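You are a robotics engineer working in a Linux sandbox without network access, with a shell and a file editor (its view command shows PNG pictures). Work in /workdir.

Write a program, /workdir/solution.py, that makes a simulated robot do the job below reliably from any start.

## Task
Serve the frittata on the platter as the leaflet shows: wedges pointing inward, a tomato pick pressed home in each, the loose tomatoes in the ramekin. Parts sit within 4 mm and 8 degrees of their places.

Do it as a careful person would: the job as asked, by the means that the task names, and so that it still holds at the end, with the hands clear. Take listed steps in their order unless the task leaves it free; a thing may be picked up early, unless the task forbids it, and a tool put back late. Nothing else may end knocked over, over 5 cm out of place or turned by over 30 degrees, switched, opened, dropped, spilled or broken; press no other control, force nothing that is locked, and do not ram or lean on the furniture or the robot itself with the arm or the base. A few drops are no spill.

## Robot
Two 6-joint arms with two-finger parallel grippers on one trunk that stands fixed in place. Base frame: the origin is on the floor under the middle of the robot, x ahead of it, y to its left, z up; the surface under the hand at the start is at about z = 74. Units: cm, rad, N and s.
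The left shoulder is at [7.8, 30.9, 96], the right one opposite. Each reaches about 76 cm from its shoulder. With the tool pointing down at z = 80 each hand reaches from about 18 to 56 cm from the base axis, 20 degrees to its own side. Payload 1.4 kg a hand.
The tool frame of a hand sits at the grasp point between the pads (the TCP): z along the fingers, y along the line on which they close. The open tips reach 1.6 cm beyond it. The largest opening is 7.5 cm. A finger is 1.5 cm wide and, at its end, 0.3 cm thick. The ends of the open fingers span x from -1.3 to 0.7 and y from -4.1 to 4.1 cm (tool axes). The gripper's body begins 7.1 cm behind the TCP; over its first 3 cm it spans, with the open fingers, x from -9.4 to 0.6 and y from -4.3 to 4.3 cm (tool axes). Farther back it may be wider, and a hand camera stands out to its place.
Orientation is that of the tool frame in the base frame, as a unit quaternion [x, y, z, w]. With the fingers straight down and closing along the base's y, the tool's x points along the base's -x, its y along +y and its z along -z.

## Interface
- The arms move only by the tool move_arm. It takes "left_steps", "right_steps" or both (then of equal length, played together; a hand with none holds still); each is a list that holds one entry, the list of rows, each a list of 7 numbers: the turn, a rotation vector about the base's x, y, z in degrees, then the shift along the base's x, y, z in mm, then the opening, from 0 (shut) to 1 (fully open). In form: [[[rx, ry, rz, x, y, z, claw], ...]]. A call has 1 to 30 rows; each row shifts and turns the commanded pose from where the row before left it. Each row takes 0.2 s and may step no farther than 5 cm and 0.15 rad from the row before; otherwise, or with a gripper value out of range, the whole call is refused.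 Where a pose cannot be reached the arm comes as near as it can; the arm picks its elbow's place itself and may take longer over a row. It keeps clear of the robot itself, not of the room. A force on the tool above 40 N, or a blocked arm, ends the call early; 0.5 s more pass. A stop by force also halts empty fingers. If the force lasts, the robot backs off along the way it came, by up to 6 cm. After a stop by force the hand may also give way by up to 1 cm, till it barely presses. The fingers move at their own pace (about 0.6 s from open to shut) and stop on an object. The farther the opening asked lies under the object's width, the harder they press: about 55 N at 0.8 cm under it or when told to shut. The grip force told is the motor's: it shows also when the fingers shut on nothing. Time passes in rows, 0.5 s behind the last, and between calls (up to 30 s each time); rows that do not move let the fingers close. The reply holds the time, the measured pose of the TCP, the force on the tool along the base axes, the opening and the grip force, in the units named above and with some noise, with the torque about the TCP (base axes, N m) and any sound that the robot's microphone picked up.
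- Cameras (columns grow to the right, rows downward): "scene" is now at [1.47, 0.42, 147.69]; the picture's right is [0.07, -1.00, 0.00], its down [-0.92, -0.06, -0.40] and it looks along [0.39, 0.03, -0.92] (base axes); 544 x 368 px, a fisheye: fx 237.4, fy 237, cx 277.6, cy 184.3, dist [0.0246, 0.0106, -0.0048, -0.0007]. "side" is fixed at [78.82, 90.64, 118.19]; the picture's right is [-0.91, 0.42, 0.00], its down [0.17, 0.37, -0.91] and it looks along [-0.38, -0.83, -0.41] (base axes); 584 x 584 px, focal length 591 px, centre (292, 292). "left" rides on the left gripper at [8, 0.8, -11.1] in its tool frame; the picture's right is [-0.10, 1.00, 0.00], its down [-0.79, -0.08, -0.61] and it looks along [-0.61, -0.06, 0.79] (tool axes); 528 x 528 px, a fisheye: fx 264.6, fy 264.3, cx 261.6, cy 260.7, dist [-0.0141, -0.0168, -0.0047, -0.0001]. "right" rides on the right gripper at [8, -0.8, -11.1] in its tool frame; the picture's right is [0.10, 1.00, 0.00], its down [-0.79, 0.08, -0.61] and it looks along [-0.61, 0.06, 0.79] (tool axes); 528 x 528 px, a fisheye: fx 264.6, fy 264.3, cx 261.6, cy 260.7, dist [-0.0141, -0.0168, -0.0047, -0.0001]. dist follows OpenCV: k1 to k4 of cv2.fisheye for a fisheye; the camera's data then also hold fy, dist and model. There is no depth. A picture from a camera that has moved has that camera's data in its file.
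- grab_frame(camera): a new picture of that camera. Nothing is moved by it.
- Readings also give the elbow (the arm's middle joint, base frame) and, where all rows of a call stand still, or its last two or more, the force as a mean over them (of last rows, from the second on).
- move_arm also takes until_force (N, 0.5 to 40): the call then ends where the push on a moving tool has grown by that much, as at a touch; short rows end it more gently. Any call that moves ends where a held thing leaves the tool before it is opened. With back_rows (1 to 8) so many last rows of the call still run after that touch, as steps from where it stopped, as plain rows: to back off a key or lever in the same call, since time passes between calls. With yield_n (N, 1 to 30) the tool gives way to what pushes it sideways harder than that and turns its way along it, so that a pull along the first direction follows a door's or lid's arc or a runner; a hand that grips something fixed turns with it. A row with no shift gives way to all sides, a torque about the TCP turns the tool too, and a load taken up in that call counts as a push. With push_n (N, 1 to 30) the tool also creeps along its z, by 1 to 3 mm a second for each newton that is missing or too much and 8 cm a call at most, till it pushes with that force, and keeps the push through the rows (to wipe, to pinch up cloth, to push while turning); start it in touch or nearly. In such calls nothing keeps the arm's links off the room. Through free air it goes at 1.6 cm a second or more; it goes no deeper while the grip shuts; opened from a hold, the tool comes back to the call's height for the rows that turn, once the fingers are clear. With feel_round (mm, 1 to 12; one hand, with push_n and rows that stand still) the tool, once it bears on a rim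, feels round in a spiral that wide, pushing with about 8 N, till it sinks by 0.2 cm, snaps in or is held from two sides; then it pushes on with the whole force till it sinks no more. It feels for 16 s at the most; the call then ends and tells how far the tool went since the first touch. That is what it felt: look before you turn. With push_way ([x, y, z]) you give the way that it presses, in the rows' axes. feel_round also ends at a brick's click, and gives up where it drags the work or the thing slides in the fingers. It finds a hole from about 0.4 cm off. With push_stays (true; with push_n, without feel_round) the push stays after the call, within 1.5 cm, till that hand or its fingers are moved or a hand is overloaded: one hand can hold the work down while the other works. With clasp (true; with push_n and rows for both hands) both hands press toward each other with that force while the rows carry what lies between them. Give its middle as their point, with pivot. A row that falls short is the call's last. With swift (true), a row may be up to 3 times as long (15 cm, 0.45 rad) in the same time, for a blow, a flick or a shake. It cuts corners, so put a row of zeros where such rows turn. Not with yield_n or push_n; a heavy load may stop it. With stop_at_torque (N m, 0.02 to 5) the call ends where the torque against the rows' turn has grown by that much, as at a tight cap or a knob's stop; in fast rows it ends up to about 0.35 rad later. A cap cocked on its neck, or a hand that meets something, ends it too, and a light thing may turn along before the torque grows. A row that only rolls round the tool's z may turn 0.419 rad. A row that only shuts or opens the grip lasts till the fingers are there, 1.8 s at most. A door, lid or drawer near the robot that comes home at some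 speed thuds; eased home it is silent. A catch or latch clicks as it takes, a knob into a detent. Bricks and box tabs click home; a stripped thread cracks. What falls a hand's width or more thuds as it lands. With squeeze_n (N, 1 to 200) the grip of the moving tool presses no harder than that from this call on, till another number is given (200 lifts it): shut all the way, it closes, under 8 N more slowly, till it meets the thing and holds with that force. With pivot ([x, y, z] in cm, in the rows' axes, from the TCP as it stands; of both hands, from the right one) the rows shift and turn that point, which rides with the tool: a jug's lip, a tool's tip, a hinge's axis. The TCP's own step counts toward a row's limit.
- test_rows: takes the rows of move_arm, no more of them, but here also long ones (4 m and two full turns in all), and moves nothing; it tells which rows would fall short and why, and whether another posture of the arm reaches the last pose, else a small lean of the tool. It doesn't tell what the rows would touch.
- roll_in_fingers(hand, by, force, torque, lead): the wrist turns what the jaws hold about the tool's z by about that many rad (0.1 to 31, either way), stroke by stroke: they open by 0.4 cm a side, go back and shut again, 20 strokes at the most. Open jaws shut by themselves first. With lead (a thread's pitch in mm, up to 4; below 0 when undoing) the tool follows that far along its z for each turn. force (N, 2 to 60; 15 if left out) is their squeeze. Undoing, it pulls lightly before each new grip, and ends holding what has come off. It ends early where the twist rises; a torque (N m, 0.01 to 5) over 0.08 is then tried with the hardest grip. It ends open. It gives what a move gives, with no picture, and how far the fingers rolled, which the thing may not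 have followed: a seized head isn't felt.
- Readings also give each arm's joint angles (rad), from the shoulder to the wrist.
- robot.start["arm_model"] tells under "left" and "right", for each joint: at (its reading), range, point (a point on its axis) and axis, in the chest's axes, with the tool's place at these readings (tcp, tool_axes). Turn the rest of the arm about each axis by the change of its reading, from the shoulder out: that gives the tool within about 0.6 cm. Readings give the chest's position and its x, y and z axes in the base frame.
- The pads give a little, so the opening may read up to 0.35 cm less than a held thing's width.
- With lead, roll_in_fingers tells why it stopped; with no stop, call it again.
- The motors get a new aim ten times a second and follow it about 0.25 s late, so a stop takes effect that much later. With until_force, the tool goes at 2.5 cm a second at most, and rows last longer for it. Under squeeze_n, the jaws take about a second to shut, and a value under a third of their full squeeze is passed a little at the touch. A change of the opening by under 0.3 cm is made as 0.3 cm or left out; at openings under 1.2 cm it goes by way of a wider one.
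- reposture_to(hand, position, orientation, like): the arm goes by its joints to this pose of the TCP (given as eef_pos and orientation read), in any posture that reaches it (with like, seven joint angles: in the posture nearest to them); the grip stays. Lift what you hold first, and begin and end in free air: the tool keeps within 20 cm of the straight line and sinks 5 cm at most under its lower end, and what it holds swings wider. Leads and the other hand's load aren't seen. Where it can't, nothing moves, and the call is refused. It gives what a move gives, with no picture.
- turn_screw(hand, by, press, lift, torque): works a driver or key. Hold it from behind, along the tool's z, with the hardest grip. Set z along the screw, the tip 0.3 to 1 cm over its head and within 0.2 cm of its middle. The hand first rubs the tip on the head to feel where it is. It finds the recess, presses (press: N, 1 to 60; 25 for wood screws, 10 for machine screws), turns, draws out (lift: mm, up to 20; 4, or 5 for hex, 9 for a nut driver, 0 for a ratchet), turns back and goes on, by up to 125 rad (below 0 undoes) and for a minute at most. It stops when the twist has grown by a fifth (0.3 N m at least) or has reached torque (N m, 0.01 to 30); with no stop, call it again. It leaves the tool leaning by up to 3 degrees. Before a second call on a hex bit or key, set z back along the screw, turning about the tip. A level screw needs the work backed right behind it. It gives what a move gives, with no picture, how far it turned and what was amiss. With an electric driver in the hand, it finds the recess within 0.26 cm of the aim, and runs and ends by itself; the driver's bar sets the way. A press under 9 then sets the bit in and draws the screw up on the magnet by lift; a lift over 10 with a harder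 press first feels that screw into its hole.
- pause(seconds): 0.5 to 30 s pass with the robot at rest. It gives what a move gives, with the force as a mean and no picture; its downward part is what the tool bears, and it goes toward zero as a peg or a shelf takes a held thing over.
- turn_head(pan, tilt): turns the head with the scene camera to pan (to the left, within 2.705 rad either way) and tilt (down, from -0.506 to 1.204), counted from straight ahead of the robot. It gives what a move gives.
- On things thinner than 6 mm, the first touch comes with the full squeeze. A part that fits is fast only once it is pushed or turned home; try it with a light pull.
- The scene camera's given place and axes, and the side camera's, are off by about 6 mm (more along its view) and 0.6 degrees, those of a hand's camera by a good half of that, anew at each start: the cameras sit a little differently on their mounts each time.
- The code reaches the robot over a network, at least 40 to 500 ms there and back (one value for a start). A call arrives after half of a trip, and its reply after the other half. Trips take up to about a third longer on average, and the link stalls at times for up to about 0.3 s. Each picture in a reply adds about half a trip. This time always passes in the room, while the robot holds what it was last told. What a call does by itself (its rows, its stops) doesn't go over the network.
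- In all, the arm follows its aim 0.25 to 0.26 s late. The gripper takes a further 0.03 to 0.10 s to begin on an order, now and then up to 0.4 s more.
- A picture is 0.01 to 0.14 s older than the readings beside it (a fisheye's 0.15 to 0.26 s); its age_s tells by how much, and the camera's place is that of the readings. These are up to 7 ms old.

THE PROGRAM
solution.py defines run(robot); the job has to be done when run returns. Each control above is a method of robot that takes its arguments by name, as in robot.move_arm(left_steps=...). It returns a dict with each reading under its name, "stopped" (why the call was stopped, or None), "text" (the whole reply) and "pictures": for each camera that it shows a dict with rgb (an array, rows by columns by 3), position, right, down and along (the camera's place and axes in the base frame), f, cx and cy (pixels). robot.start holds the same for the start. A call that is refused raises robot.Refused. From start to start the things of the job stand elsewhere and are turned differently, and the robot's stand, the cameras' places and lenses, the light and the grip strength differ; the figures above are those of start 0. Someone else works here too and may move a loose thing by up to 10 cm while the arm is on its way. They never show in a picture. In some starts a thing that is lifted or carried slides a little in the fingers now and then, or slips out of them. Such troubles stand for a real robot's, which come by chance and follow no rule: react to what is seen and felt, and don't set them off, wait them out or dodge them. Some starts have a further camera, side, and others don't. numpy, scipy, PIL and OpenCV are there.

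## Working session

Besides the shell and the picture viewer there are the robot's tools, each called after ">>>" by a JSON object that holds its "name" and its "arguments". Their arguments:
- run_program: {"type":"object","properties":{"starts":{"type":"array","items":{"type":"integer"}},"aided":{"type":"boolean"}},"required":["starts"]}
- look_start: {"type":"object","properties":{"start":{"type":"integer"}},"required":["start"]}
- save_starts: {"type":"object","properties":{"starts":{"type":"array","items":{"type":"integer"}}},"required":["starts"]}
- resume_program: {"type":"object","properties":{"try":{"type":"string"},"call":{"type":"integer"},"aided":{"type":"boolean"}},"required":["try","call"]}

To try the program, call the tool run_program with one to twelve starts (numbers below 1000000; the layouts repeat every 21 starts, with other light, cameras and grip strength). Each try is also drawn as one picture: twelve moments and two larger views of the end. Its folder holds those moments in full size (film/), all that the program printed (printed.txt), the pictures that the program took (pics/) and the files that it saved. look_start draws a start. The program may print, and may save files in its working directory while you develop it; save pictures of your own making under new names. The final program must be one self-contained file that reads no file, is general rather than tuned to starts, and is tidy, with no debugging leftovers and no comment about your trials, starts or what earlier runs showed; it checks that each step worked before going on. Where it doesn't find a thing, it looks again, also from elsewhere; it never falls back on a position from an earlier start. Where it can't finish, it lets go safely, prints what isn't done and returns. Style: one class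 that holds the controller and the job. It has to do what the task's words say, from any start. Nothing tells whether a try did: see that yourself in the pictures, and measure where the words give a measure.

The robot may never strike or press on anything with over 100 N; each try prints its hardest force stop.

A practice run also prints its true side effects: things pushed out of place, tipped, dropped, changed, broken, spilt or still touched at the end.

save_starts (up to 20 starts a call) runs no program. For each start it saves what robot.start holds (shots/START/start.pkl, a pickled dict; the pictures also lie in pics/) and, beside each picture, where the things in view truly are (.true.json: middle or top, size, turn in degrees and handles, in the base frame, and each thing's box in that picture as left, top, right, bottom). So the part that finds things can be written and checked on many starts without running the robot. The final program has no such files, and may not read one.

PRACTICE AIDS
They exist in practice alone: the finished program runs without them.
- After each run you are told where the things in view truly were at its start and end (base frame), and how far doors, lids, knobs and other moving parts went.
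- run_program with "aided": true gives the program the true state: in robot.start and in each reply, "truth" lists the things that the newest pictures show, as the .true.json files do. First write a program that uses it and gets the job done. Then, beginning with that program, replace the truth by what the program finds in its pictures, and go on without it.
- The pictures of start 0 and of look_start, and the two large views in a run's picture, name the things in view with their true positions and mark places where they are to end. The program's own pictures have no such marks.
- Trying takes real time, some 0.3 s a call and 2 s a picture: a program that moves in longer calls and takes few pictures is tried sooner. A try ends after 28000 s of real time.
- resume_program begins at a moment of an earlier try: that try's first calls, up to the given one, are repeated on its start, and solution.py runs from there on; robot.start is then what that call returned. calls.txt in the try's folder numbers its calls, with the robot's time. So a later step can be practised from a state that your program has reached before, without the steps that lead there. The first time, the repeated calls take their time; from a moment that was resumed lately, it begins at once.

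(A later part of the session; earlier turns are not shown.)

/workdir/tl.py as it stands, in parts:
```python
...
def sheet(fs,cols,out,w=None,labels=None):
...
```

```bash
cd /workdir; ls; ls dev runs shots start0 start0/pics; cat solution.py; wc -l dev/*.py
```

```text
dev
pics
runs
shots
solution.py
start0
tl.py
v
dev:
M0.pkl
__pycache__
b1.py
base0.py
cal_005_start0.pkl
cal_005_start2.pkl
geo.py
kin.py
leaf1.npy
leaf2.npy
occ28.npy
occ9.npy
t1.py
t2.py
t3.py
t4.py
t5.py
t6.py
truecam.py
vis0.py

runs:
002_start1
003_start0
004_start0
005_start0
005_start2
006_start0

shots:
0
1
10
11
12
13
14
15
16
17
18
19
2
3
4
5
6
7
8
9

start0:
pics

start0/pics:
000_left.json
000_left.png
000_right.json
000_right.png
000_scene.json
000_scene.png
000_side.json
000_side.png
import sys; sys.path.insert(0,'/workdir/dev')
from b1 import *
HP=np.array([[0,4,1.6],[0,-4,1.6],[-9.4,4.5,-7],[-9.4,-4.5,-7],[10,2,-11],[10,-2,-11],[8,0,-9],[8,0,-13],[1,5,-7],[1,-5,-7],[-9,0,-20]])
def run(robot):
    b=B(robot); b.verbose=False; rng=np.random.default_rng(1)
    h='right'; k=b.k[h]; home=b.qc(h)
    cam=Cam(robot.start['pictures'][h]); X=inv(T4(Rot.from_quat(robot.start[h+'_orientation']).as_matrix(),robot.start[h+'_eef_pos']))@cam.T
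    def best(target,n,dirn=None,zmin=79.5):
        out=[]
        for i in range(40000):
            p=np.array(target)+rng.uniform([-15,-15,2],[15,15,18]); az=np.degrees(np.arctan2(p[1]+30,p[0]-6))
            R=ori(az,rng.uniform(-15,75),rng.uniform(-50,50),rng.uniform(-110,110)); q,m,lim=k.ik(R,p)
            if m<.3 or lim<.1: continue
            T=T4(R,p); P=tf(T,HP)
            if P[:,2].min()<zmin or (P[:,0]-73.5-(P[:,2]-74)*.58).max()>-3 or P[:,1].min()<-43: continue
            c=tf(inv(T@X),target); uv=cam.pc(c)
            if uv[1]>200 or np.linalg.norm(uv-262)>190: continue
            v=unit((T@X)[:3,3]-target)
            out.append((np.linalg.norm(c)+(0 if dirn is None else 15*np.linalg.norm(v-unit(dirn))),q))
        out.sort(key=lambda a:a[0]); print([round(o[0],1) for o in out[:n]]); return [o[1] for o in out[:n]]
    def visit(q):
        T=k.fk(q); C=b.cmd[h]
        b.move(h,C[:3,3]+[-3,0,5]); b.jmove(h,k.ik(T[:3,:3],T[:3,3]+[-3,0,5])[0]); b.move(h,T[:3,3],still=3); b.grab(h)
    for q in best([76.2,-12.5,78.5],3,[-.85,0,.53]): visit(q)
    visit(best([66.4,-20.9,76],1,[-1,0,.7])[0])
    visit(best([56.5,1,74.5],1,[0,0,1])[0])
    visit(best([56.5,1,74.5],1,[-1,-1,.6])[0])
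    for d in ([0,0,1],[-.55,-.35,1],[-.85,-.53,.4]): visit(best([36,-4.1,75.2],1,d,78.5)[0])
    b.move(h,[40,-16,100])
    b.jmove(h,k.ik(ori(90,55),np.array([42,-14,104.]))[0],still=3)
    for claw in (1,.66,.33,0,1):
        b.move(h,[42,-14,104],claw=claw,still=5); b.grab(h)
    L='left'
    for claw,p,az,pit in ((1,[42,0,85],-40,10),(0,[42,0,85],-40,10),(1,[42,-3,88],-80,50)):
        for roll in range(-110,111,44 if claw==0 else 22):
            q,m,lim=b.k[L].ik(ori(az,pit,0,0),np.array(p,float)); q[5]=np.radians(roll)
            T=b.k[L].fk(q)
            if tf(T,HP)[:,2].min()<80: continue
            b.jmove(L,q,claw=claw,still=3); b.grab(h)
            if roll in(-110,-22,66): b.grab('side')
    b.save()
   46 dev/b1.py
   34 dev/base0.py
   41 dev/geo.py
   43 dev/kin.py
   12 dev/t1.py
   42 dev/t2.py
   24 dev/t3.py
   34 dev/t4.py
   36 dev/t5.py
   23 dev/t6.py
   27 dev/truecam.py
   75 dev/vis0.py
  437 total
```

```bash
cd /workdir; cat dev/geo.py dev/kin.py dev/b1.py tl.py
```

```text
import numpy as np, cv2, json, pickle
from scipy.spatial.transform import Rotation as Rot
def unit(v):
    v=np.asarray(v,float); return v/np.linalg.norm(v,axis=-1,keepdims=True)
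def rv(v): return Rot.from_rotvec(v).as_matrix()
def logR(R): return Rot.from_matrix(R).as_rotvec()
def T4(R,p):
    T=np.eye(4);T[:3,:3]=R;T[:3,3]=p;return T
def inv(T):
    return T4(T[:3,:3].T,-T[:3,:3].T@T[:3,3])
def tf(T,P): return np.asarray(P)@T[:3,:3].T+T[:3,3]
class Cam:
    def __init__(s,d,rgb=None):
        s.rgb=d.get('rgb') if rgb is None else rgb
        R=np.array([d['right'],d['down'],d['along']],float).T
        u,_,vt=np.linalg.svd(R); s.T=T4(u@vt,d['position'])
        s.f=np.array([d['f'],d.get('fy',d['f'])]); s.c=np.array([d['cx'],d['cy']])
        s.k=np.array(d['dist']) if d.get('model')=='fisheye' else None
    def pc(s,P):
        P=np.asarray(P,float)
        if s.k is None: return P[...,:2]/P[...,2:]*s.f+s.c
        r=np.hypot(P[...,0],P[...,1])+1e-12; t=np.arctan2(r,P[...,2]); t2=t*t;k=s.k
        td=t*(1+t2*(k[0]+t2*(k[1]+t2*(k[2]+t2*k[3]))))
        return P[...,:2]*(td/r)[...,None]*s.f+s.c
    def proj(s,P): return s.pc(tf(inv(s.T),P))
    def rc(s,uv):
        m=(np.asarray(uv,float)-s.c)/s.f
        if s.k is None: return unit(np.concatenate([m,np.ones_like(m[...,:1])],-1))
        td=np.linalg.norm(m,axis=-1)+1e-12;t=td.copy();k=s.k
        for _ in range(8):
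            t2=t*t; t=td/(1+t2*(k[0]+t2*(k[1]+t2*(k[2]+t2*k[3]))))
        return np.concatenate([m*(np.sin(t)/td)[...,None],np.cos(t)[...,None]],-1)
    def ray(s,uv): return s.rc(uv)@s.T[:3,:3].T
    def plane(s,uv,z):
        r=s.ray(uv); p=s.T[:3,3]; return p+r*((z-p[2])/r[...,2:])
def load(f):
    return Cam(json.load(open(f[:-4]+'.json')),cv2.imread(f)[...,::-1].copy())
def ortho(cam,x0,x1,y0,y1,z,res):
    X,Y=np.meshgrid(np.arange(x1,x0,-res),np.arange(y1,y0,-res),indexing='ij')
    uv=cam.proj(np.stack([X,Y,np.full_like(X,z)],-1)).astype(np.float32)
    return cv2.remap(cam.rgb,uv[...,0],uv[...,1],cv2.INTER_CUBIC)
from geo import *
R0=np.diag([-1.,1,-1])
def rot(axis,a):
    a=np.asarray(a,float); c,s=np.cos(a),np.sin(a); M=np.zeros(a.shape+(3,3)); i,j=(axis+1)%3,(axis+2)%3
    M[...,axis,axis]=1;M[...,i,i]=c;M[...,j,j]=c;M[...,i,j]=-s;M[...,j,i]=s; return M
def ori(az=0,pitch=0,side=0,roll=0):
    d=np.radians
    return rot(2,d(az))@rot(1,-d(pitch))@rot(0,d(side))@rot(2,d(roll))@R0
class Kin:
    def __init__(s,start,h):
        m=start['arm_model'][h]; s.h=h
        use=[0,1,3,4,5,6]
        P=np.array(m['point'])[use]+start['chest position']; A=np.array(m['axis'])[use]; at=np.array(m['at'])[use]
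        P=np.array(m['point'])[use]+np.round(start['chest position'],1)
        R=np.array(m['tool_axes']).T; tcp=np.array(m['tcp'])+np.round(start['chest position'],1)
        rad=np.cross(A[1],[0,0,1.])
        s.sign=np.array([np.sign(A[0,2]),1,1,1,np.sign(A[4]@rad),-np.sign(A[5]@R[:,2])])
        s.zero=np.array([0,0,0,0,np.pi/2,0.])
        s.base=np.array([P[0,0],P[0,1],P[1,2]]); s.l0=(P[1]-P[0])@rad
        s.l1=np.linalg.norm(P[2]-P[1]); s.l2=np.linalg.norm(P[3]-P[2])
        s.zero[2]=at[1]+at[2]-np.arctan2((P[3]-P[2])@rad,(P[3]-P[2])[2]); s.zero[3]=-s.zero[2]
        t=np.linalg.lstsq(np.c_[A[4],-A[5]],P[5]-P[4],rcond=None)[0]; W=P[4]+t[0]*A[4]
        s.l3=np.linalg.norm(W-P[3]); s.off=(tcp-W)@R
        s.l3dir=np.arctan2((W-P[3])@rad,(W-P[3])[2])%(2*np.pi)-at[1:4].sum()
        lim=(np.array(m['range'])[use]-s.zero[:,None])*s.sign[:,None]; s.lo=lim.min(1); s.hi=lim.max(1)
    def canon(s,q7): return (np.array(q7)[[0,1,3,4,5,6]]-s.zero)*s.sign
    def chain(s,q):
        q=np.asarray(q,float); az=q[...,0]; r=np.stack([np.cos(az),np.sin(az),0*az],-1); z=np.array([0,0,1.])
        def d(a): return np.sin(a)[...,None]*r+np.cos(a)[...,None]*z
        S=s.base+s.l0*r; E=S+s.l1*d(q[...,1]); V=E+s.l2*d(q[...,1]+q[...,2]); ph=q[...,1:4].sum(-1); W=V+s.l3*d(ph)
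        R=rot(2,az)@rot(1,ph-np.pi)@rot(0,q[...,4])@rot(2,q[...,5])@R0
        return S,E,V,W,R,W+R@s.off
    def fk(s,q):
        *_,R,p=s.chain(q); return T4(R,p)
    def ik(s,R,p):
        W=p-R@s.off-s.base; az=np.arctan2(W[...,1],W[...,0])
        M=rot(2,-az)@R@R0
        ph=np.arctan2(M[...,0,2],M[...,2,2])+np.pi; side=-np.arcsin(np.clip(M[...,1,2],-1,1)); roll=np.arctan2(M[...,1,0],M[...,1,1])
        x=np.hypot(W[...,0],W[...,1])-s.l0-s.l3*np.sin(ph); z=W[...,2]-s.l3*np.cos(ph); D=np.hypot(x,z)
        a3=np.arccos(np.clip((D*D-s.l1**2-s.l2**2)/(2*s.l1*s.l2),-1,1))
        a2=np.arctan2(x,z)-np.arctan2(s.l2*np.sin(a3),s.l1+s.l2*np.cos(a3))
        q=np.stack([az,a2,a3,ph-a2-a3,side,roll],-1)
        return q,s.l1+s.l2-D,np.minimum(q-s.lo,s.hi-q).min(-1)
from kin import *
import time
class B:
    def __init__(s,robot):
        s.r=robot; s.last=dict(robot.start); H=('left','right'); s.cmd={h:s.pose(h) for h in H}; s.claw={h:1. for h in H}; s.log=[]; s.k={h:Kin(robot.start,h) for h in H}; s.verbose=True
        s.pics=[]
    def pose(s,h): return T4(Rot.from_quat(s.last[h+'_orientation']).as_matrix(),s.last[h+'_eef_pos'])
    def q(s,h):
        P=s.pose(h); return s.k[h].ik(P[:3,:3],P[:3,3])[0]
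    def qc(s,h):
        P=s.cmd[h]; return s.k[h].ik(P[:3,:3],P[:3,3])[0]
    def path(s,h,Ts,claw=None,still=0,**kw):
        if claw is not None: s.claw[h]=claw
        C=s.cmd[h]; rows=[]
        for T in Ts:
            q,m,lim=s.k[h].ik(T[:3,:3],T[:3,3])
            if m<0.1 or lim<0.01: print('UNREACHABLE',T[:3,3],m,lim)
            rows.append([float(x) for x in [*np.degrees(logR(T[:3,:3]@C[:3,:3].T)),*(10*(T[:3,3]-C[:3,3])),s.claw[h]]]); C=T
        rows+=[[0.]*6+[float(s.claw[h])]]*still
        while rows:
            s.last=s.r.move_arm(**{h+'_steps':[rows[:30]]},**kw); rows=rows[30:]
        s.cmd[h]=C
        s.log.append(dict(h=h,qc=s.qc(h),q=s.q(h),qj=s.k[h].canon(s.last[h+'_joint angles']),t=s.last['clock'],F=s.last[h+'_ft_force'],M=s.last[h+'_wrist_torque']))
        if s.verbose: s.show(h)
    def move(s,h,p,R=None,step=4.,**kw):
        C=s.cmd[h]; R=C[:3,:3] if R is None else R
        d=np.array(p)-C[:3,3]; w=logR(R@C[:3,:3].T)
        n=int(max(1,np.ceil(np.linalg.norm(d)/step),np.ceil(np.linalg.norm(w)/.13)))
        s.path(h,[T4(rv(w*i/n)@C[:3,:3],C[:3,3]+d*i/n) for i in range(1,n+1)],**kw)
    def jmove(s,h,q,step=4.,**kw):
        q0=s.qc(h); n=1
        while True:
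            Ts=[s.k[h].fk(q0+(q-q0)*i/n) for i in range(n+1)]
            if all(np.linalg.norm(a[:3,3]-b[:3,3])<step and np.linalg.norm(logR(a[:3,:3]@b[:3,:3].T))<.14 for a,b in zip(Ts,Ts[1:])): break
            n+=1
        s.path(h,Ts[1:],**kw)
    def show(s,h,tag=''):
        P=s.pose(h);C=s.cmd[h];L=s.last
        print(tag,h,'t',L['clock'],'cmd',C[:3,3].round(2),'err',(P[:3,3]-C[:3,3]).round(2),np.degrees(logR(P[:3,:3]@C[:3,:3].T)).round(1),'F',L[h+'_ft_force'],'gap',L[h+'_finger_gap'],L[h+'_gripper_force'],L['stopped'])
    def grab(s,c):
        r=s.r.grab_frame(camera=c)
        d=dict(cam=c,pic=r['pictures'][c],truth=r.get('truth'),read={k:v for k,v in s.last.items() if k not in('pictures','truth','text','arm_model')})
        if c in s.cmd: d['qc']=s.qc(c); d['q']=s.q(c)
        s.pics.append(d); return d
    def save(s):
        pickle.dump(dict(log=s.log,pics=s.pics,start={k:v for k,v in s.r.start.items()}),open('log.pkl','wb'))
import sys,cv2,numpy as np
def crop(f,x0,y0,x1,y1,s,out):
    im=cv2.imread(f)[y0:y1,x0:x1]
    cv2.imwrite(out,cv2.resize(im,None,fx=s,fy=s,interpolation=cv2.INTER_CUBIC))
def sheet(fs,cols,out,w=None,labels=None):
    ims=[cv2.imread(f) if isinstance(f,str) else f for f in fs]
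    if w: ims=[cv2.resize(i,(w,int(i.shape[0]*w/i.shape[1])),interpolation=cv2.INTER_AREA if w<i.shape[1] else cv2.INTER_CUBIC) for i in ims]
    H=max(i.shape[0] for i in ims);W=max(i.shape[1] for i in ims)
    rows=(len(ims)+cols-1)//cols
    S=np.zeros((rows*H,cols*W,3),np.uint8)
    for k,i in enumerate(ims):
        r,c=divmod(k,cols);S[r*H:r*H+i.shape[0],c*W:c*W+i.shape[1]]=i
        if labels: cv2.putText(S,str(labels[k]),(c*W+4,r*H+16),0,0.55,(0,255,0),2)
    cv2.imwrite(out,S)
```

View /workdir/start0/pics/000_scene.png

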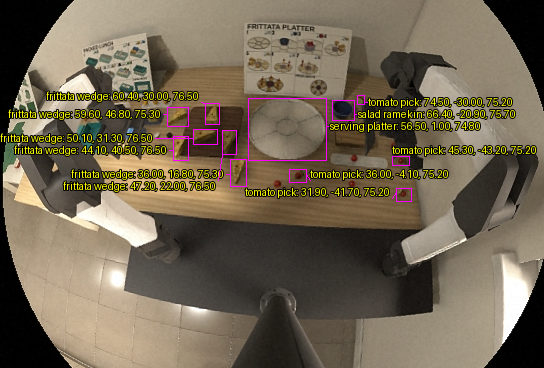

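View /workdir/start0/pics/000_side.png

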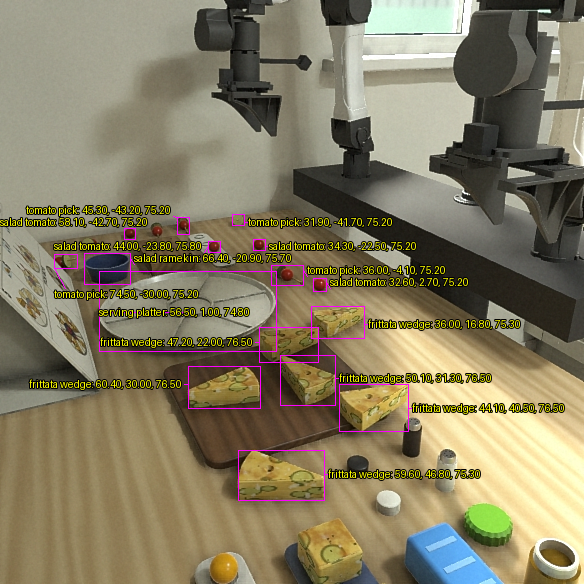

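```bash
cd /workdir; ls v runs/006_start0/pics | head -150; cat dev/vis0.py dev/t2.py dev/t3.py dev/t4.py dev/t6.py
```

```text
runs/006_start0/pics:
000_left.json
000_left.png
000_right.json
000_right.png
000_scene.json
000_scene.png
000_side.json
000_side.png
005_right.json
005_right.png
010_right.json
010_right.png
015_right.json
015_right.png
020_right.json
020_right.png
026_right.json
026_right.png
031_right.json
031_right.png
036_right.json
036_right.png
041_right.json
041_right.png
046_right.json
046_right.png
052_right.json
052_right.png
054_right.json
054_right.png
057_right.json
057_right.png
059_right.json
059_right.png
062_right.json
062_right.png
065_right.json
065_right.png
066_side.json
066_side.png
068_right.json
068_right.png
071_right.json
071_right.png
073_right.json
073_right.png
075_right.json
075_right.png
076_side.json
076_side.png
079_right.json
079_right.png
081_right.json
081_right.png
084_right.json
084_right.png
086_right.json
086_right.png
087_side.json
087_side.png
089_right.json
089_right.png
092_right.json
092_right.png
096_right.json
096_right.png
097_side.json
097_side.png
099_right.json
099_right.png
102_right.json
102_right.png
103_side.json
103_side.png
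105_right.json
105_right.png
107_right.json
107_right.png
108_side.json
108_side.png
111_right.json
111_right.png
115_right.json
115_right.png
116_side.json
116_side.png
118_right.json
118_right.png
120_right.json
120_right.png
123_right.json
123_right.png
125_right.json
125_right.png
126_side.json
126_side.png
128_right.json
128_right.png
130_right.json
130_right.png
133_right.json
133_right.png
135_right.json
135_right.png
136_side.json
136_side.png
138_right.json
138_right.png
140_right.json
140_right.png

v:
a.png
b.png
from kin import *
from scipy.optimize import least_squares
def feats(rgb):
    f=rgb.astype(np.float32); L=np.log(cv2.GaussianBlur(f,(0,0),.7)+4)
    return dict(rgb=f,y=(L[...,0]+L[...,1])/2-L[...,2],r=L[...,0]-L[...,1],v=L.mean(-1))
def samp(img,uv):
    uv=(np.asarray(uv)-.5).astype(np.float32); sh=uv.shape[:-1]; u=uv.reshape(-1,sh[-1],2) if len(sh)>1 else uv[None]
    return cv2.remap(img,u[...,0],u[...,1],cv2.INTER_LINEAR,borderMode=cv2.BORDER_REPLICATE).reshape(sh+img.shape[2:])
def peak(resp,s):
    i=np.clip(resp.argmax(1),1,len(s)-2); n=np.arange(len(i)); a,b,c=resp[n,i-1],resp[n,i],resp[n,i+1]
    d=np.clip((a-c)/(2*np.minimum(a-2*b+c,-1e-9)),-1,1); return s[i]+d*(s[1]-s[0]),b
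def edges(F,feat,uv,nrm,sig):
    s=np.arange(-2.5*sig-2,2.5*sig+2.01,.5); P=uv[:,None]+s[None,:,None]*nrm[:,None]
    tg=nrm[:,::-1]*[1,-1]
    def prof(im): return (samp(im,P)+samp(im,P+tg[:,None])+samp(im,P-tg[:,None]))/3
    g=prof(feat); resp=np.zeros_like(g); resp[:,3:-3]=g[:,:-6]-g[:,6:]
    o,st=peak(resp*np.exp(-.5*(s/(sig*1.5))**2),s)
    c=prof(F['rgb']); m=np.zeros_like(g); m[:,2:-2]=np.linalg.norm(c[:,:-4]-c[:,4:],axis=-1)
    o2,_=peak(m*np.exp(-.5*((s-o[:,None])/1.5)**2),s)
    return o2,st
def balls(cam,F):
    m=((F['r']>.85)&(F['rgb'][...,0]>35)).astype(np.uint8)
    n,lab,st,ce=cv2.connectedComponentsWithStats(m); out=[]
    for i in range(1,n):
        if st[i,4]<12: continue
        c=ce[i]+.5; rad=np.sqrt(st[i,4]/np.pi); d=cam.rc(c); ang=rad/cam.f[0]
        a=np.linspace(0,2*np.pi,40,endpoint=False)
        for sig in (3,1.5,1):
            e1=unit(np.cross(d,[0,1,0.1])); e2=np.cross(d,e1); o=np.cos(a)[:,None]*e1+np.sin(a)[:,None]*e2
            uv=cam.pc(d+np.tan(ang)*o); nr=unit(cam.pc(d+np.tan(ang*1.05)*o)-uv)
            off,s=edges(F,F['r'],uv,nr,sig); rays=cam.rc(uv+off[:,None]*nr); w=(s>.15)*1.+1e-3
            for it in range(4):
                x=np.linalg.lstsq(rays*w[:,None],w,rcond=None)[0]; d=unit(x); ang=np.arccos(min(1-1e-6,1/np.linalg.norm(x)))
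                e=(np.arccos(np.clip(rays@d,-1,1))-ang)*cam.f[0]; w=(s>.15)/(1+(e/.5)**2)+1e-3
        out.append((d,ang,np.mean(w>.4)))
    return out
def handmask(pics):
    V=np.array([p['rgb'].mean(-1) for p in pics]); m=np.percentile(V,70,axis=0)<np.percentile(V[:,450:500,240:280],97)+12
    return cv2.dilate(cv2.morphologyEx(m.astype(np.uint8),cv2.MORPH_OPEN,np.ones((3,3))),np.ones((9,9))).astype(np.float32)
A=np.linspace(0,2*np.pi,160,endpoint=False); CI=np.c_[np.cos(A),np.sin(A),0*A]
def rim(cam,T,c,m=(14.7,1.5,13.9)):
    P=c+CI*m[0]+[0,0,m[1]]; Q=c+CI*m[2]; Ti=inv(T); uv=cam.pc(tf(Ti,P)); t=np.roll(uv,-1,0)-np.roll(uv,1,0); n=unit(t[:,::-1]*[1,-1])
    n*=np.sign(np.sum(n*(cam.pc(tf(Ti,P+CI*.1))-uv),1))[:,None]
    u2=cam.pc(tf(Ti,Q)); low=np.sum((u2-uv)*n,1)>0
    return np.where(low[:,None],Q,P),np.where(low[:,None],u2,uv),n,low
def truecam(cam,F,truth,mask,dbg=None):
    c=np.array([t['centre'] for t in truth if 'platter' in t['name']][0])-[0,0,.8]
    toms=np.array([t['centre'] for t in truth if 'salad tomato' in t['name']])
    B=[b for b in balls(cam,F) if b[2]>.7]; T=cam.T.copy()
    Y=cv2.GaussianBlur(F['y'],(0,0),2); best=(-1e9,T)
    for a in np.radians(np.arange(-6,6.1,.6)):
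        for b in np.radians(np.arange(-6,6.1,.6)):
            T1=cam.T@T4(rv([a,b,0]),[0,0,0]); P,uv,n,_=rim(cam,T1,c)
            ok=(samp(mask,uv)<.5)&(np.abs(uv-264).max(1)<258)
            sc=np.sum(np.clip(samp(Y,uv+5*n)-samp(Y,uv-5*n),-.3,.3)*ok)
            if sc>best[0]: best=(sc,T1)
    T=best[1]
    for sig in (8,6,4,3,2,1.5,1,1):
        P,uv,n,low=rim(cam,T,c); off,st=edges(F,-F['y'],uv,n,sig)
        ok=(samp(mask,uv)<.5)&(np.abs(uv-264).max(1)<258)&(st>.12)&(np.linalg.norm(uv-cam.c,axis=1)<275)
        if sig<2: ok&=~low
        tg=uv+off[:,None]*n; pairs=[]
        for d,ang,_ in B:
            pc=tf(inv(T),toms); e=np.linalg.norm(unit(pc)-d,axis=1); k=e.argmin()
            if e[k]<.02+sig*.008 and abs(np.linalg.norm(pc[k])*np.sin(ang)/1.2-1)<.15: pairs.append((toms[k],cam.pc(d),np.linalg.norm(pc[k]),ang))
        def res(x):
            Ti=inv(T@T4(rv(x[:3]),x[3:])); r=[np.sum((cam.pc(tf(Ti,P[ok]))-tg[ok])*n[ok],1)]
            r+=[(cam.pc(tf(Ti,p[0]))-p[1])*2 for p in pairs]
            D=inv(cam.T)@inv(Ti); r+=[logR(D[:3,:3])/.1,D[:3,3]/2]
            return np.concatenate(r)
        r=least_squares(res,np.zeros(6),loss='cauchy',f_scale=sig*.6); T=T@T4(rv(r.x[:3]),r.x[3:])
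    e=r.fun[:ok.sum()]
    if dbg is not None:
        for p in tg[ok]: cv2.circle(dbg,tuple(np.int32((p-.5)*16)),12,(0,255,0),-1,cv2.LINE_AA,4)
    return dict(T=T,n=int(np.sum(np.abs(e)<1)),rms=np.median(np.abs(e)) if len(e) else 9,nt=len(pairs),te=np.abs(r.fun[ok.sum():-6]).max()/2 if pairs else 0,info=r.jac.T@r.jac,P=P[ok][np.abs(e)<1],tg=tg[ok][np.abs(e)<1],nrm=n[ok][np.abs(e)<1],pairs=pairs)
from vis0 import *
import sys
np.set_printoptions(precision=2,suppress=True,linewidth=200)
def gtorque(k,q):
    S,E,V,W,R,p=k.chain(q); az=q[0]; ax=np.array([-np.sin(az),np.cos(az),0]); g=np.array([0,0,-9.81])
    H=W+R@[0.3,0,5.5]; M=[(1.3,(S+E)/2),(1.0,(E+V)/2),(.45,(V+W)/2),(.9,H)]
    def tq(o,a,ms): return sum(np.cross(c-o,m*g)@a for m,c in ms)/100
    sx=rot(2,az)@rot(1,q[1:4].sum()-np.pi)[:,0]
    return np.array([0,tq(S,ax,M),tq(E,ax,M[1:]),tq(V,ax,M[2:]),tq(W,sx,M[3:]),tq(W,-R[:,2],M[3:])])
def go(run,h,terms,show=False):
    out,start=pickle.load(open('cal_%s.pkl'%run,'rb')); k=Kin(start,h)
    fr=[r for r in out if r['h']==h and r['n']>55 and r['rms']<.15 and r['te']<1.5]
    X=[inv(T4(Rot.from_quat(r['read'][h+'_orientation']).as_matrix(),r['read'][h+'_eef_pos']))@Cam(r['pic']).T for r in fr]
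    X=T4(Rot.from_matrix([x[:3,:3] for x in X]).mean().as_matrix(),np.mean([x[:3,3] for x in X],0))
    for r in fr:
        r['cam']=Cam(r['pic']); T=r['cam'].T@inv(X); r['q']=k.ik(T[:3,:3],T[:3,3])[0]; r['Tm']=T; r['tau']=gtorque(k,r['q']); r['dir']=np.sign(r['qc']-r['q'])
    names=dict(off=6,mount=6,grav=6,back=6,gsign=6,base=6,tool=3,tcp=6,scale=6)
    sl={};n=0
    for t in terms: sl[t]=slice(n,n+names[t]); n+=names[t]
    def pose(x,r):
        g=lambda t:x[sl[t]] if t in sl else np.zeros(names[t])
        q=r['q']+g('off')+g('grav')*r['tau']+g('back')*r['dir']+g('gsign')*np.tanh(r['tau']/.03)+g('scale')*r['q']
        T=k.fk(q); b=g('base'); m=g('mount')
        return T4(np.eye(3),k.base)@T4(rv(b[:3]),b[3:]*100)@T4(np.eye(3),-k.base)@T@X@T4(rv(m[:3]),m[3:]*100)
    def res(x):
        o=[]
        for r in fr:
            Ti=inv(pose(x,r)); c=r['cam']
            o.append(np.sum((c.pc(tf(Ti,r['P'][::4]))-r['tg'][::4])*r['nrm'][::4],1))
            o+=[c.pc(tf(Ti,p[0]))-p[1] for p in r['pairs']]
        return np.concatenate(o+[x*10])
    s=least_squares(res,np.zeros(n),loss='soft_l1',f_scale=1,x_scale=.01)
    print(run,h,len(fr),terms,'rms px %.2f'%np.sqrt(np.mean(s.fun**2)))
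    if show:
        for t in terms: print('    ',t,s.x[sl[t]]*1000)
    return fr,[pose(s.x,r) for r in fr],k,X
if __name__=='__main__':
  for run in ('005_start0','005_start2'):
    for h in ('right','left'):
        go(run,h,['off','mount'],True)
        go(run,h,['off','mount','grav'],True)
        go(run,h,['off','mount','grav','back','gsign'],True)
from t2 import *
import t2
def model(run,h):
    out,start=pickle.load(open('cal_%s.pkl'%run,'rb')); k=Kin(start,h)
    fr=[r for r in out if r['h']==h and r['n']>55 and r['rms']<.15 and r['te']<1.5]
    X=[inv(T4(Rot.from_quat(r['read'][h+'_orientation']).as_matrix(),r['read'][h+'_eef_pos']))@Cam(r['pic']).T for r in fr]
    X=T4(Rot.from_matrix([x[:3,:3] for x in X]).mean().as_matrix(),np.mean([x[:3,3] for x in X],0))
    for r in fr:
        r['cam']=Cam(r['pic']); T=r['cam'].T@inv(X); r['q']=k.ik(T[:3,:3],T[:3,3])[0]; r['dir']=np.sign(r['qc']-r['q']); r['tau']=gtorque(k,r['q'])
    sd=np.r_[[.03]*6,[.003]*3,[.002]*3,[.003,.003,.003,.01,.01,.01],[.003]*6]
    def res(x):
        o=[]
        for r in fr:
            Ti=inv(toolpose(k,x,r['q'],r['dir'],r['tau'])@X@T4(rv(x[6:9]),x[9:12]*100)); c=r['cam']
            o.append(np.sum((c.pc(tf(Ti,r['P'][::4]))-r['tg'][::4])*r['nrm'][::4],1)); o+=[c.pc(tf(Ti,p[0]))-p[1] for p in r['pairs']]
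        return np.concatenate(o+[x/sd*2])
    x=least_squares(res,np.zeros(24),loss='soft_l1',x_scale=.01).x
    return k,x,X@T4(rv(x[6:9]),x[9:12]*100)
def toolpose(k,x,q,dr,tau=None):
    return k.fk(q+x[:6]+x[12:18]*(gtorque(k,q) if tau is None else tau)+x[18:24]*dr)
if __name__=='__main__':
    M={h:model('005_start0',h) for h in('left','right')}
    for h in M: print(M[h][1]*1000,M[h][2][:3,3])
    pickle.dump(M,open('M0.pkl','wb'))
from t3 import *
import sys; sys.path.insert(0,'..'); from tl import sheet
M=pickle.load(open('M0.pkl','rb')); D=pickle.load(open('../runs/006_start0/log.pkl','rb'))['pics']
def cam(i):
    d=D[i]; c=Cam(d['pic']); k,x,X=M[d['cam']]; c.T=toolpose(k,x,d['q'],np.sign(d['qc']-d['q']))@X; return c
def grid(c,O,ex,ey,xr,yr,res,lines=1):
    U,V=np.meshgrid(np.arange(*xr,res),np.arange(*yr,res)); im=cv2.remap(c.rgb[...,::-1].copy(),*[(a-.5).astype(np.float32) for a in np.moveaxis(c.proj(O+U[...,None]*ex+V[...,None]*ey),-1,0)],cv2.INTER_CUBIC)
    im=np.clip(255*(im/255.)**.6,0,255).astype(np.uint8)
    if lines:
        o=im.copy()
        for u in np.arange(np.ceil(xr[0]),xr[1],lines): p=int(round((u-xr[0])/res)); o[:,p]=(255,255,0); cv2.putText(im,'%g'%u,(p+2,12),0,.4,(255,0,0),1)
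        for v in np.arange(np.ceil(yr[0]),yr[1],lines): p=int(round((v-yr[0])/res)); o[p]=(255,255,0); cv2.putText(im,'%g'%v,(2,p-2),0,.4,(255,0,0),1)
        im=cv2.addWeighted(im,.7,o,.3,0)
    return im
if __name__=='__main__':
    ims=[]
    for i,(c0,r0) in ((1,((205,83),58)),(2,((265,86),60))):
        c=cam(i); F=feats(c.rgb); a=np.linspace(0,2*np.pi,90,endpoint=False); n=np.c_[np.cos(a),np.sin(a)]; uv=np.array(c0)+n*r0
        s=np.arange(-8,12,.25); pr=samp(F['v'],uv[:,None]+s[None,:,None]*n[:,None]); resp=np.zeros_like(pr); resp[:,2:-2]=(pr[:,4:]-pr[:,:-4])*(np.roll(pr,-12,1)[:,2:-2]>np.median(pr[:,-1])-.15)
        rays=c.ray(uv+peak(resp,s)[0][:,None]*n); p=c.T[:3,3]
        def fr(x):
            R=rv([0,x[0],0])@rv([0,0,x[1]]); return R[:,0],R[:,1],R[:,2]
        def res(x):
            nn,_,_=fr(x); O=p+unit(np.r_[1,x[2:4]])*15; P=p+rays*(((O-p)@nn)/(rays@nn))[:,None]; return np.linalg.norm(P-O,axis=1)/x[4]-1
        m=rays.mean(0); r=least_squares(res,[.55,0,m[1]/m[0],m[2]/m[0],3],loss='cauchy',f_scale=.005); x=r.x; print(x,np.median(np.abs(r.fun)))
        nn,ey,ez=fr(x); O=p+unit(np.r_[1,x[2:4]])*15
        ims.append(grid(c,O,-ey*x[4]/14.7,-ez*x[4]/14.7,(-16,16),(-16,16),.04,1)); np.save('leaf%d.npy'%i,grid(c,O,-ey*x[4]/14.7,-ez*x[4]/14.7,(-16,16),(-16,16),.04,0))
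    sheet(ims,2,'../v/a.png')
    ims=[]
    yaw=np.radians(122); 
    for i in (7,8):
        c=cam(i); ax=np.array([np.sin(yaw),-np.cos(yaw),0])*np.sin(np.radians(105))+[0,0,np.cos(np.radians(105))]; O=np.array([36,-4.1,75.2]); e=unit(np.cross(ax,O-c.T[:3,3]))
        ims.append(grid(c,O,ax,e,(-5,5),(-2.2,2.2),.0125,1))
    sheet(ims,2,'../v/b.png')
from kin import *
d=pickle.load(open('../shots/0/start.pkl','rb')); K={h:Kin(d,h) for h in('left','right')}
def rng(v): return '%3d..%3d'%(min(v),max(v)) if len(v) else '   --   '
for y0 in (-9,-4,1,6):
    print('y0',y0)
    for psi in (30,-30,90,-90,150,-150):
        s='  slot %4d '%psi
        e=np.array([np.cos(np.radians(psi)),np.sin(np.radians(psi)),0]); apex=np.array([56.5,y0,75.0])+10.5*e
        for h in K:
            for nm,az in (('camTip',psi),('camBack',psi+180)):
                ok=[]
                for th in range(-30,52,2):
                    R=ori(az,th); p=apex-R@[.3,0,1.6]; q,m,l=K[h].ik(R,p); q2,m2,l2=K[h].ik(R,p+[0,0,4])
                    if min(m,m2)>.4 and min(l,l2)>.05: ok.append(th)
                s+=' | %s %s %s'%(h[0],nm,rng(ok))
        for h in K:
            ok=[]
            for b in range(0,66,2):
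                for az in range(-180,180,5):
                    R=ori(az,b); p=apex+[0,0,4.5]; q,m,l=K[h].ik(R,p); q2,m2,l2=K[h].ik(R,p+[0,0,4])
                    if min(m,m2)>.4 and min(l,l2)>.05: ok.append(b)
            s+=' || pick %s %s'%(h[0],rng(ok))
        print(s)
```

```bash
cd /workdir; python -c "
import cv2,numpy as np
from tl import *
a=cv2.imread('runs/006_start0/pics/010_right.png'); b=cv2.imread('runs/006_start0/pics/005_right.png')
sheet([a,b],2,'v/a.png',w=800)
im=cv2.imread('shots/0/pics/000_scene.png') if False else None
"; ls shots/0 shots/0/pics; cat shots/0/pics/*scene.true.json | head -c 2500
```

```text
shots/0:
pics
start.pkl

shots/0/pics:
000_left.json
000_left.png
000_left.true.json
000_right.json
000_right.png
000_right.true.json
000_scene.json
000_scene.png
000_scene.true.json
000_side.json
000_side.png
000_side.true.json
{"time_s": 0.0, "things": [{"name": "serving platter", "centre": [56.5, 1.0, 74.8], "size": [29.4, 29.4, 1.6], "yaw": -90.0, "tilt": 0, "foot_top_z": [74.0, 75.6], "box": [248, 98, 326, 160]}, {"name": "salad ramekin", "centre": [66.4, -20.9, 75.7], "size": [8.6, 8.6, 3.4], "yaw": -93.0, "tilt": 0, "foot_top_z": [74.0, 77.4], "box": [332, 100, 354, 120]}, {"name": "salad tomato", "centre": [32.6, 2.7, 75.2], "size": [2.4, 2.4, 2.4], "yaw": 36.0, "tilt": 0, "foot_top_z": [74.0, 76.4]}, {"name": "salad tomato", "centre": [58.1, -42.7, 75.2], "size": [2.4, 2.4, 2.4], "yaw": -22.0, "tilt": 0, "foot_top_z": [74.0, 76.4]}, {"name": "salad tomato", "centre": [44.0, -23.8, 75.8], "size": [2.4, 2.4, 2.4], "yaw": 71.0, "tilt": 31, "foot_top_z": [73.9, 77.8]}, {"name": "salad tomato", "centre": [34.3, -22.5, 75.2], "size": [2.4, 2.4, 2.4], "yaw": -154.0, "tilt": 0, "foot_top_z": [74.0, 76.4]}, {"name": "frittata wedge", "centre":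 [59.6, 46.8, 75.3], "size": [8.8, 5.1, 2.6], "yaw": -39.0, "tilt": 0, "foot_top_z": [74.0, 76.6], "box": [167, 107, 188, 126]}, {"name": "frittata wedge", "centre": [36.0, 16.8, 75.3], "size": [8.8, 5.1, 2.6], "yaw": 3.0, "tilt": 0, "foot_top_z": [74.0, 76.6], "box": [230, 159, 246, 186]}, {"name": "frittata wedge", "centre": [47.2, 22.0, 76.5], "size": [8.8, 5.1, 2.6], "yaw": 0.0, "tilt": 0, "foot_top_z": [75.2, 77.8], "box": [222, 130, 236, 154]}, {"name": "frittata wedge", "centre": [44.1, 40.5, 76.5], "size": [8.8, 5.1, 2.6], "yaw": 3.0, "tilt": 0, "foot_top_z": [75.2, 77.8], "box": [173, 136, 188, 160]}, {"name": "frittata wedge", "centre": [60.4, 30.0, 76.5], "size": [8.8, 5.1, 2.6], "yaw": 180.0, "tilt": 0, "foot_top_z": [75.2, 77.8], "box": [205, 103, 219, 124]}, {"name": "frittata wedge", "centre": [50.1, 31.3, 76.5], "size": [8.8, 5.1, 2.6], "yaw": 103.0, "tilt": 0, "foot_top_z": [75.2, 77.8], "box": [193, 129, 217, 144]}, {"name": "tomato pick", "centre": [36.0, -4.1, 75.2], "size": [2.7, 2.7, 7.6], "yaw": 122.0, "tilt": 105, "foot_top_z": [73.0, 77.5], "box": [289, 169, 306, 182]}, {"name": "tomato pick", "centre": [74.5, -30.0, 75.2], "size": [2.7, 2.7, 7.6], "yaw": -27.0, "tilt": 105, "foot_top_z": [73.0, 77.5], "box": [357, 95, 364, 104]}, {"name": "tomato pick", "centre": [31.9, -41.7, 75.2], "size": [2.7, 2.7, 7.6], "yaw": -117.0, "tilt": 105, "foot_top_z": [73.0, 77.5], "box": [396, 188, 411, 201]}, {"name": "tomato pick", "centre": [45.3, -43.2, 75.2], "size": [2.7, 2.7, 7.6], "yaw": 87.0, "tilt": 105, "foot_top_z": [73.0,
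```

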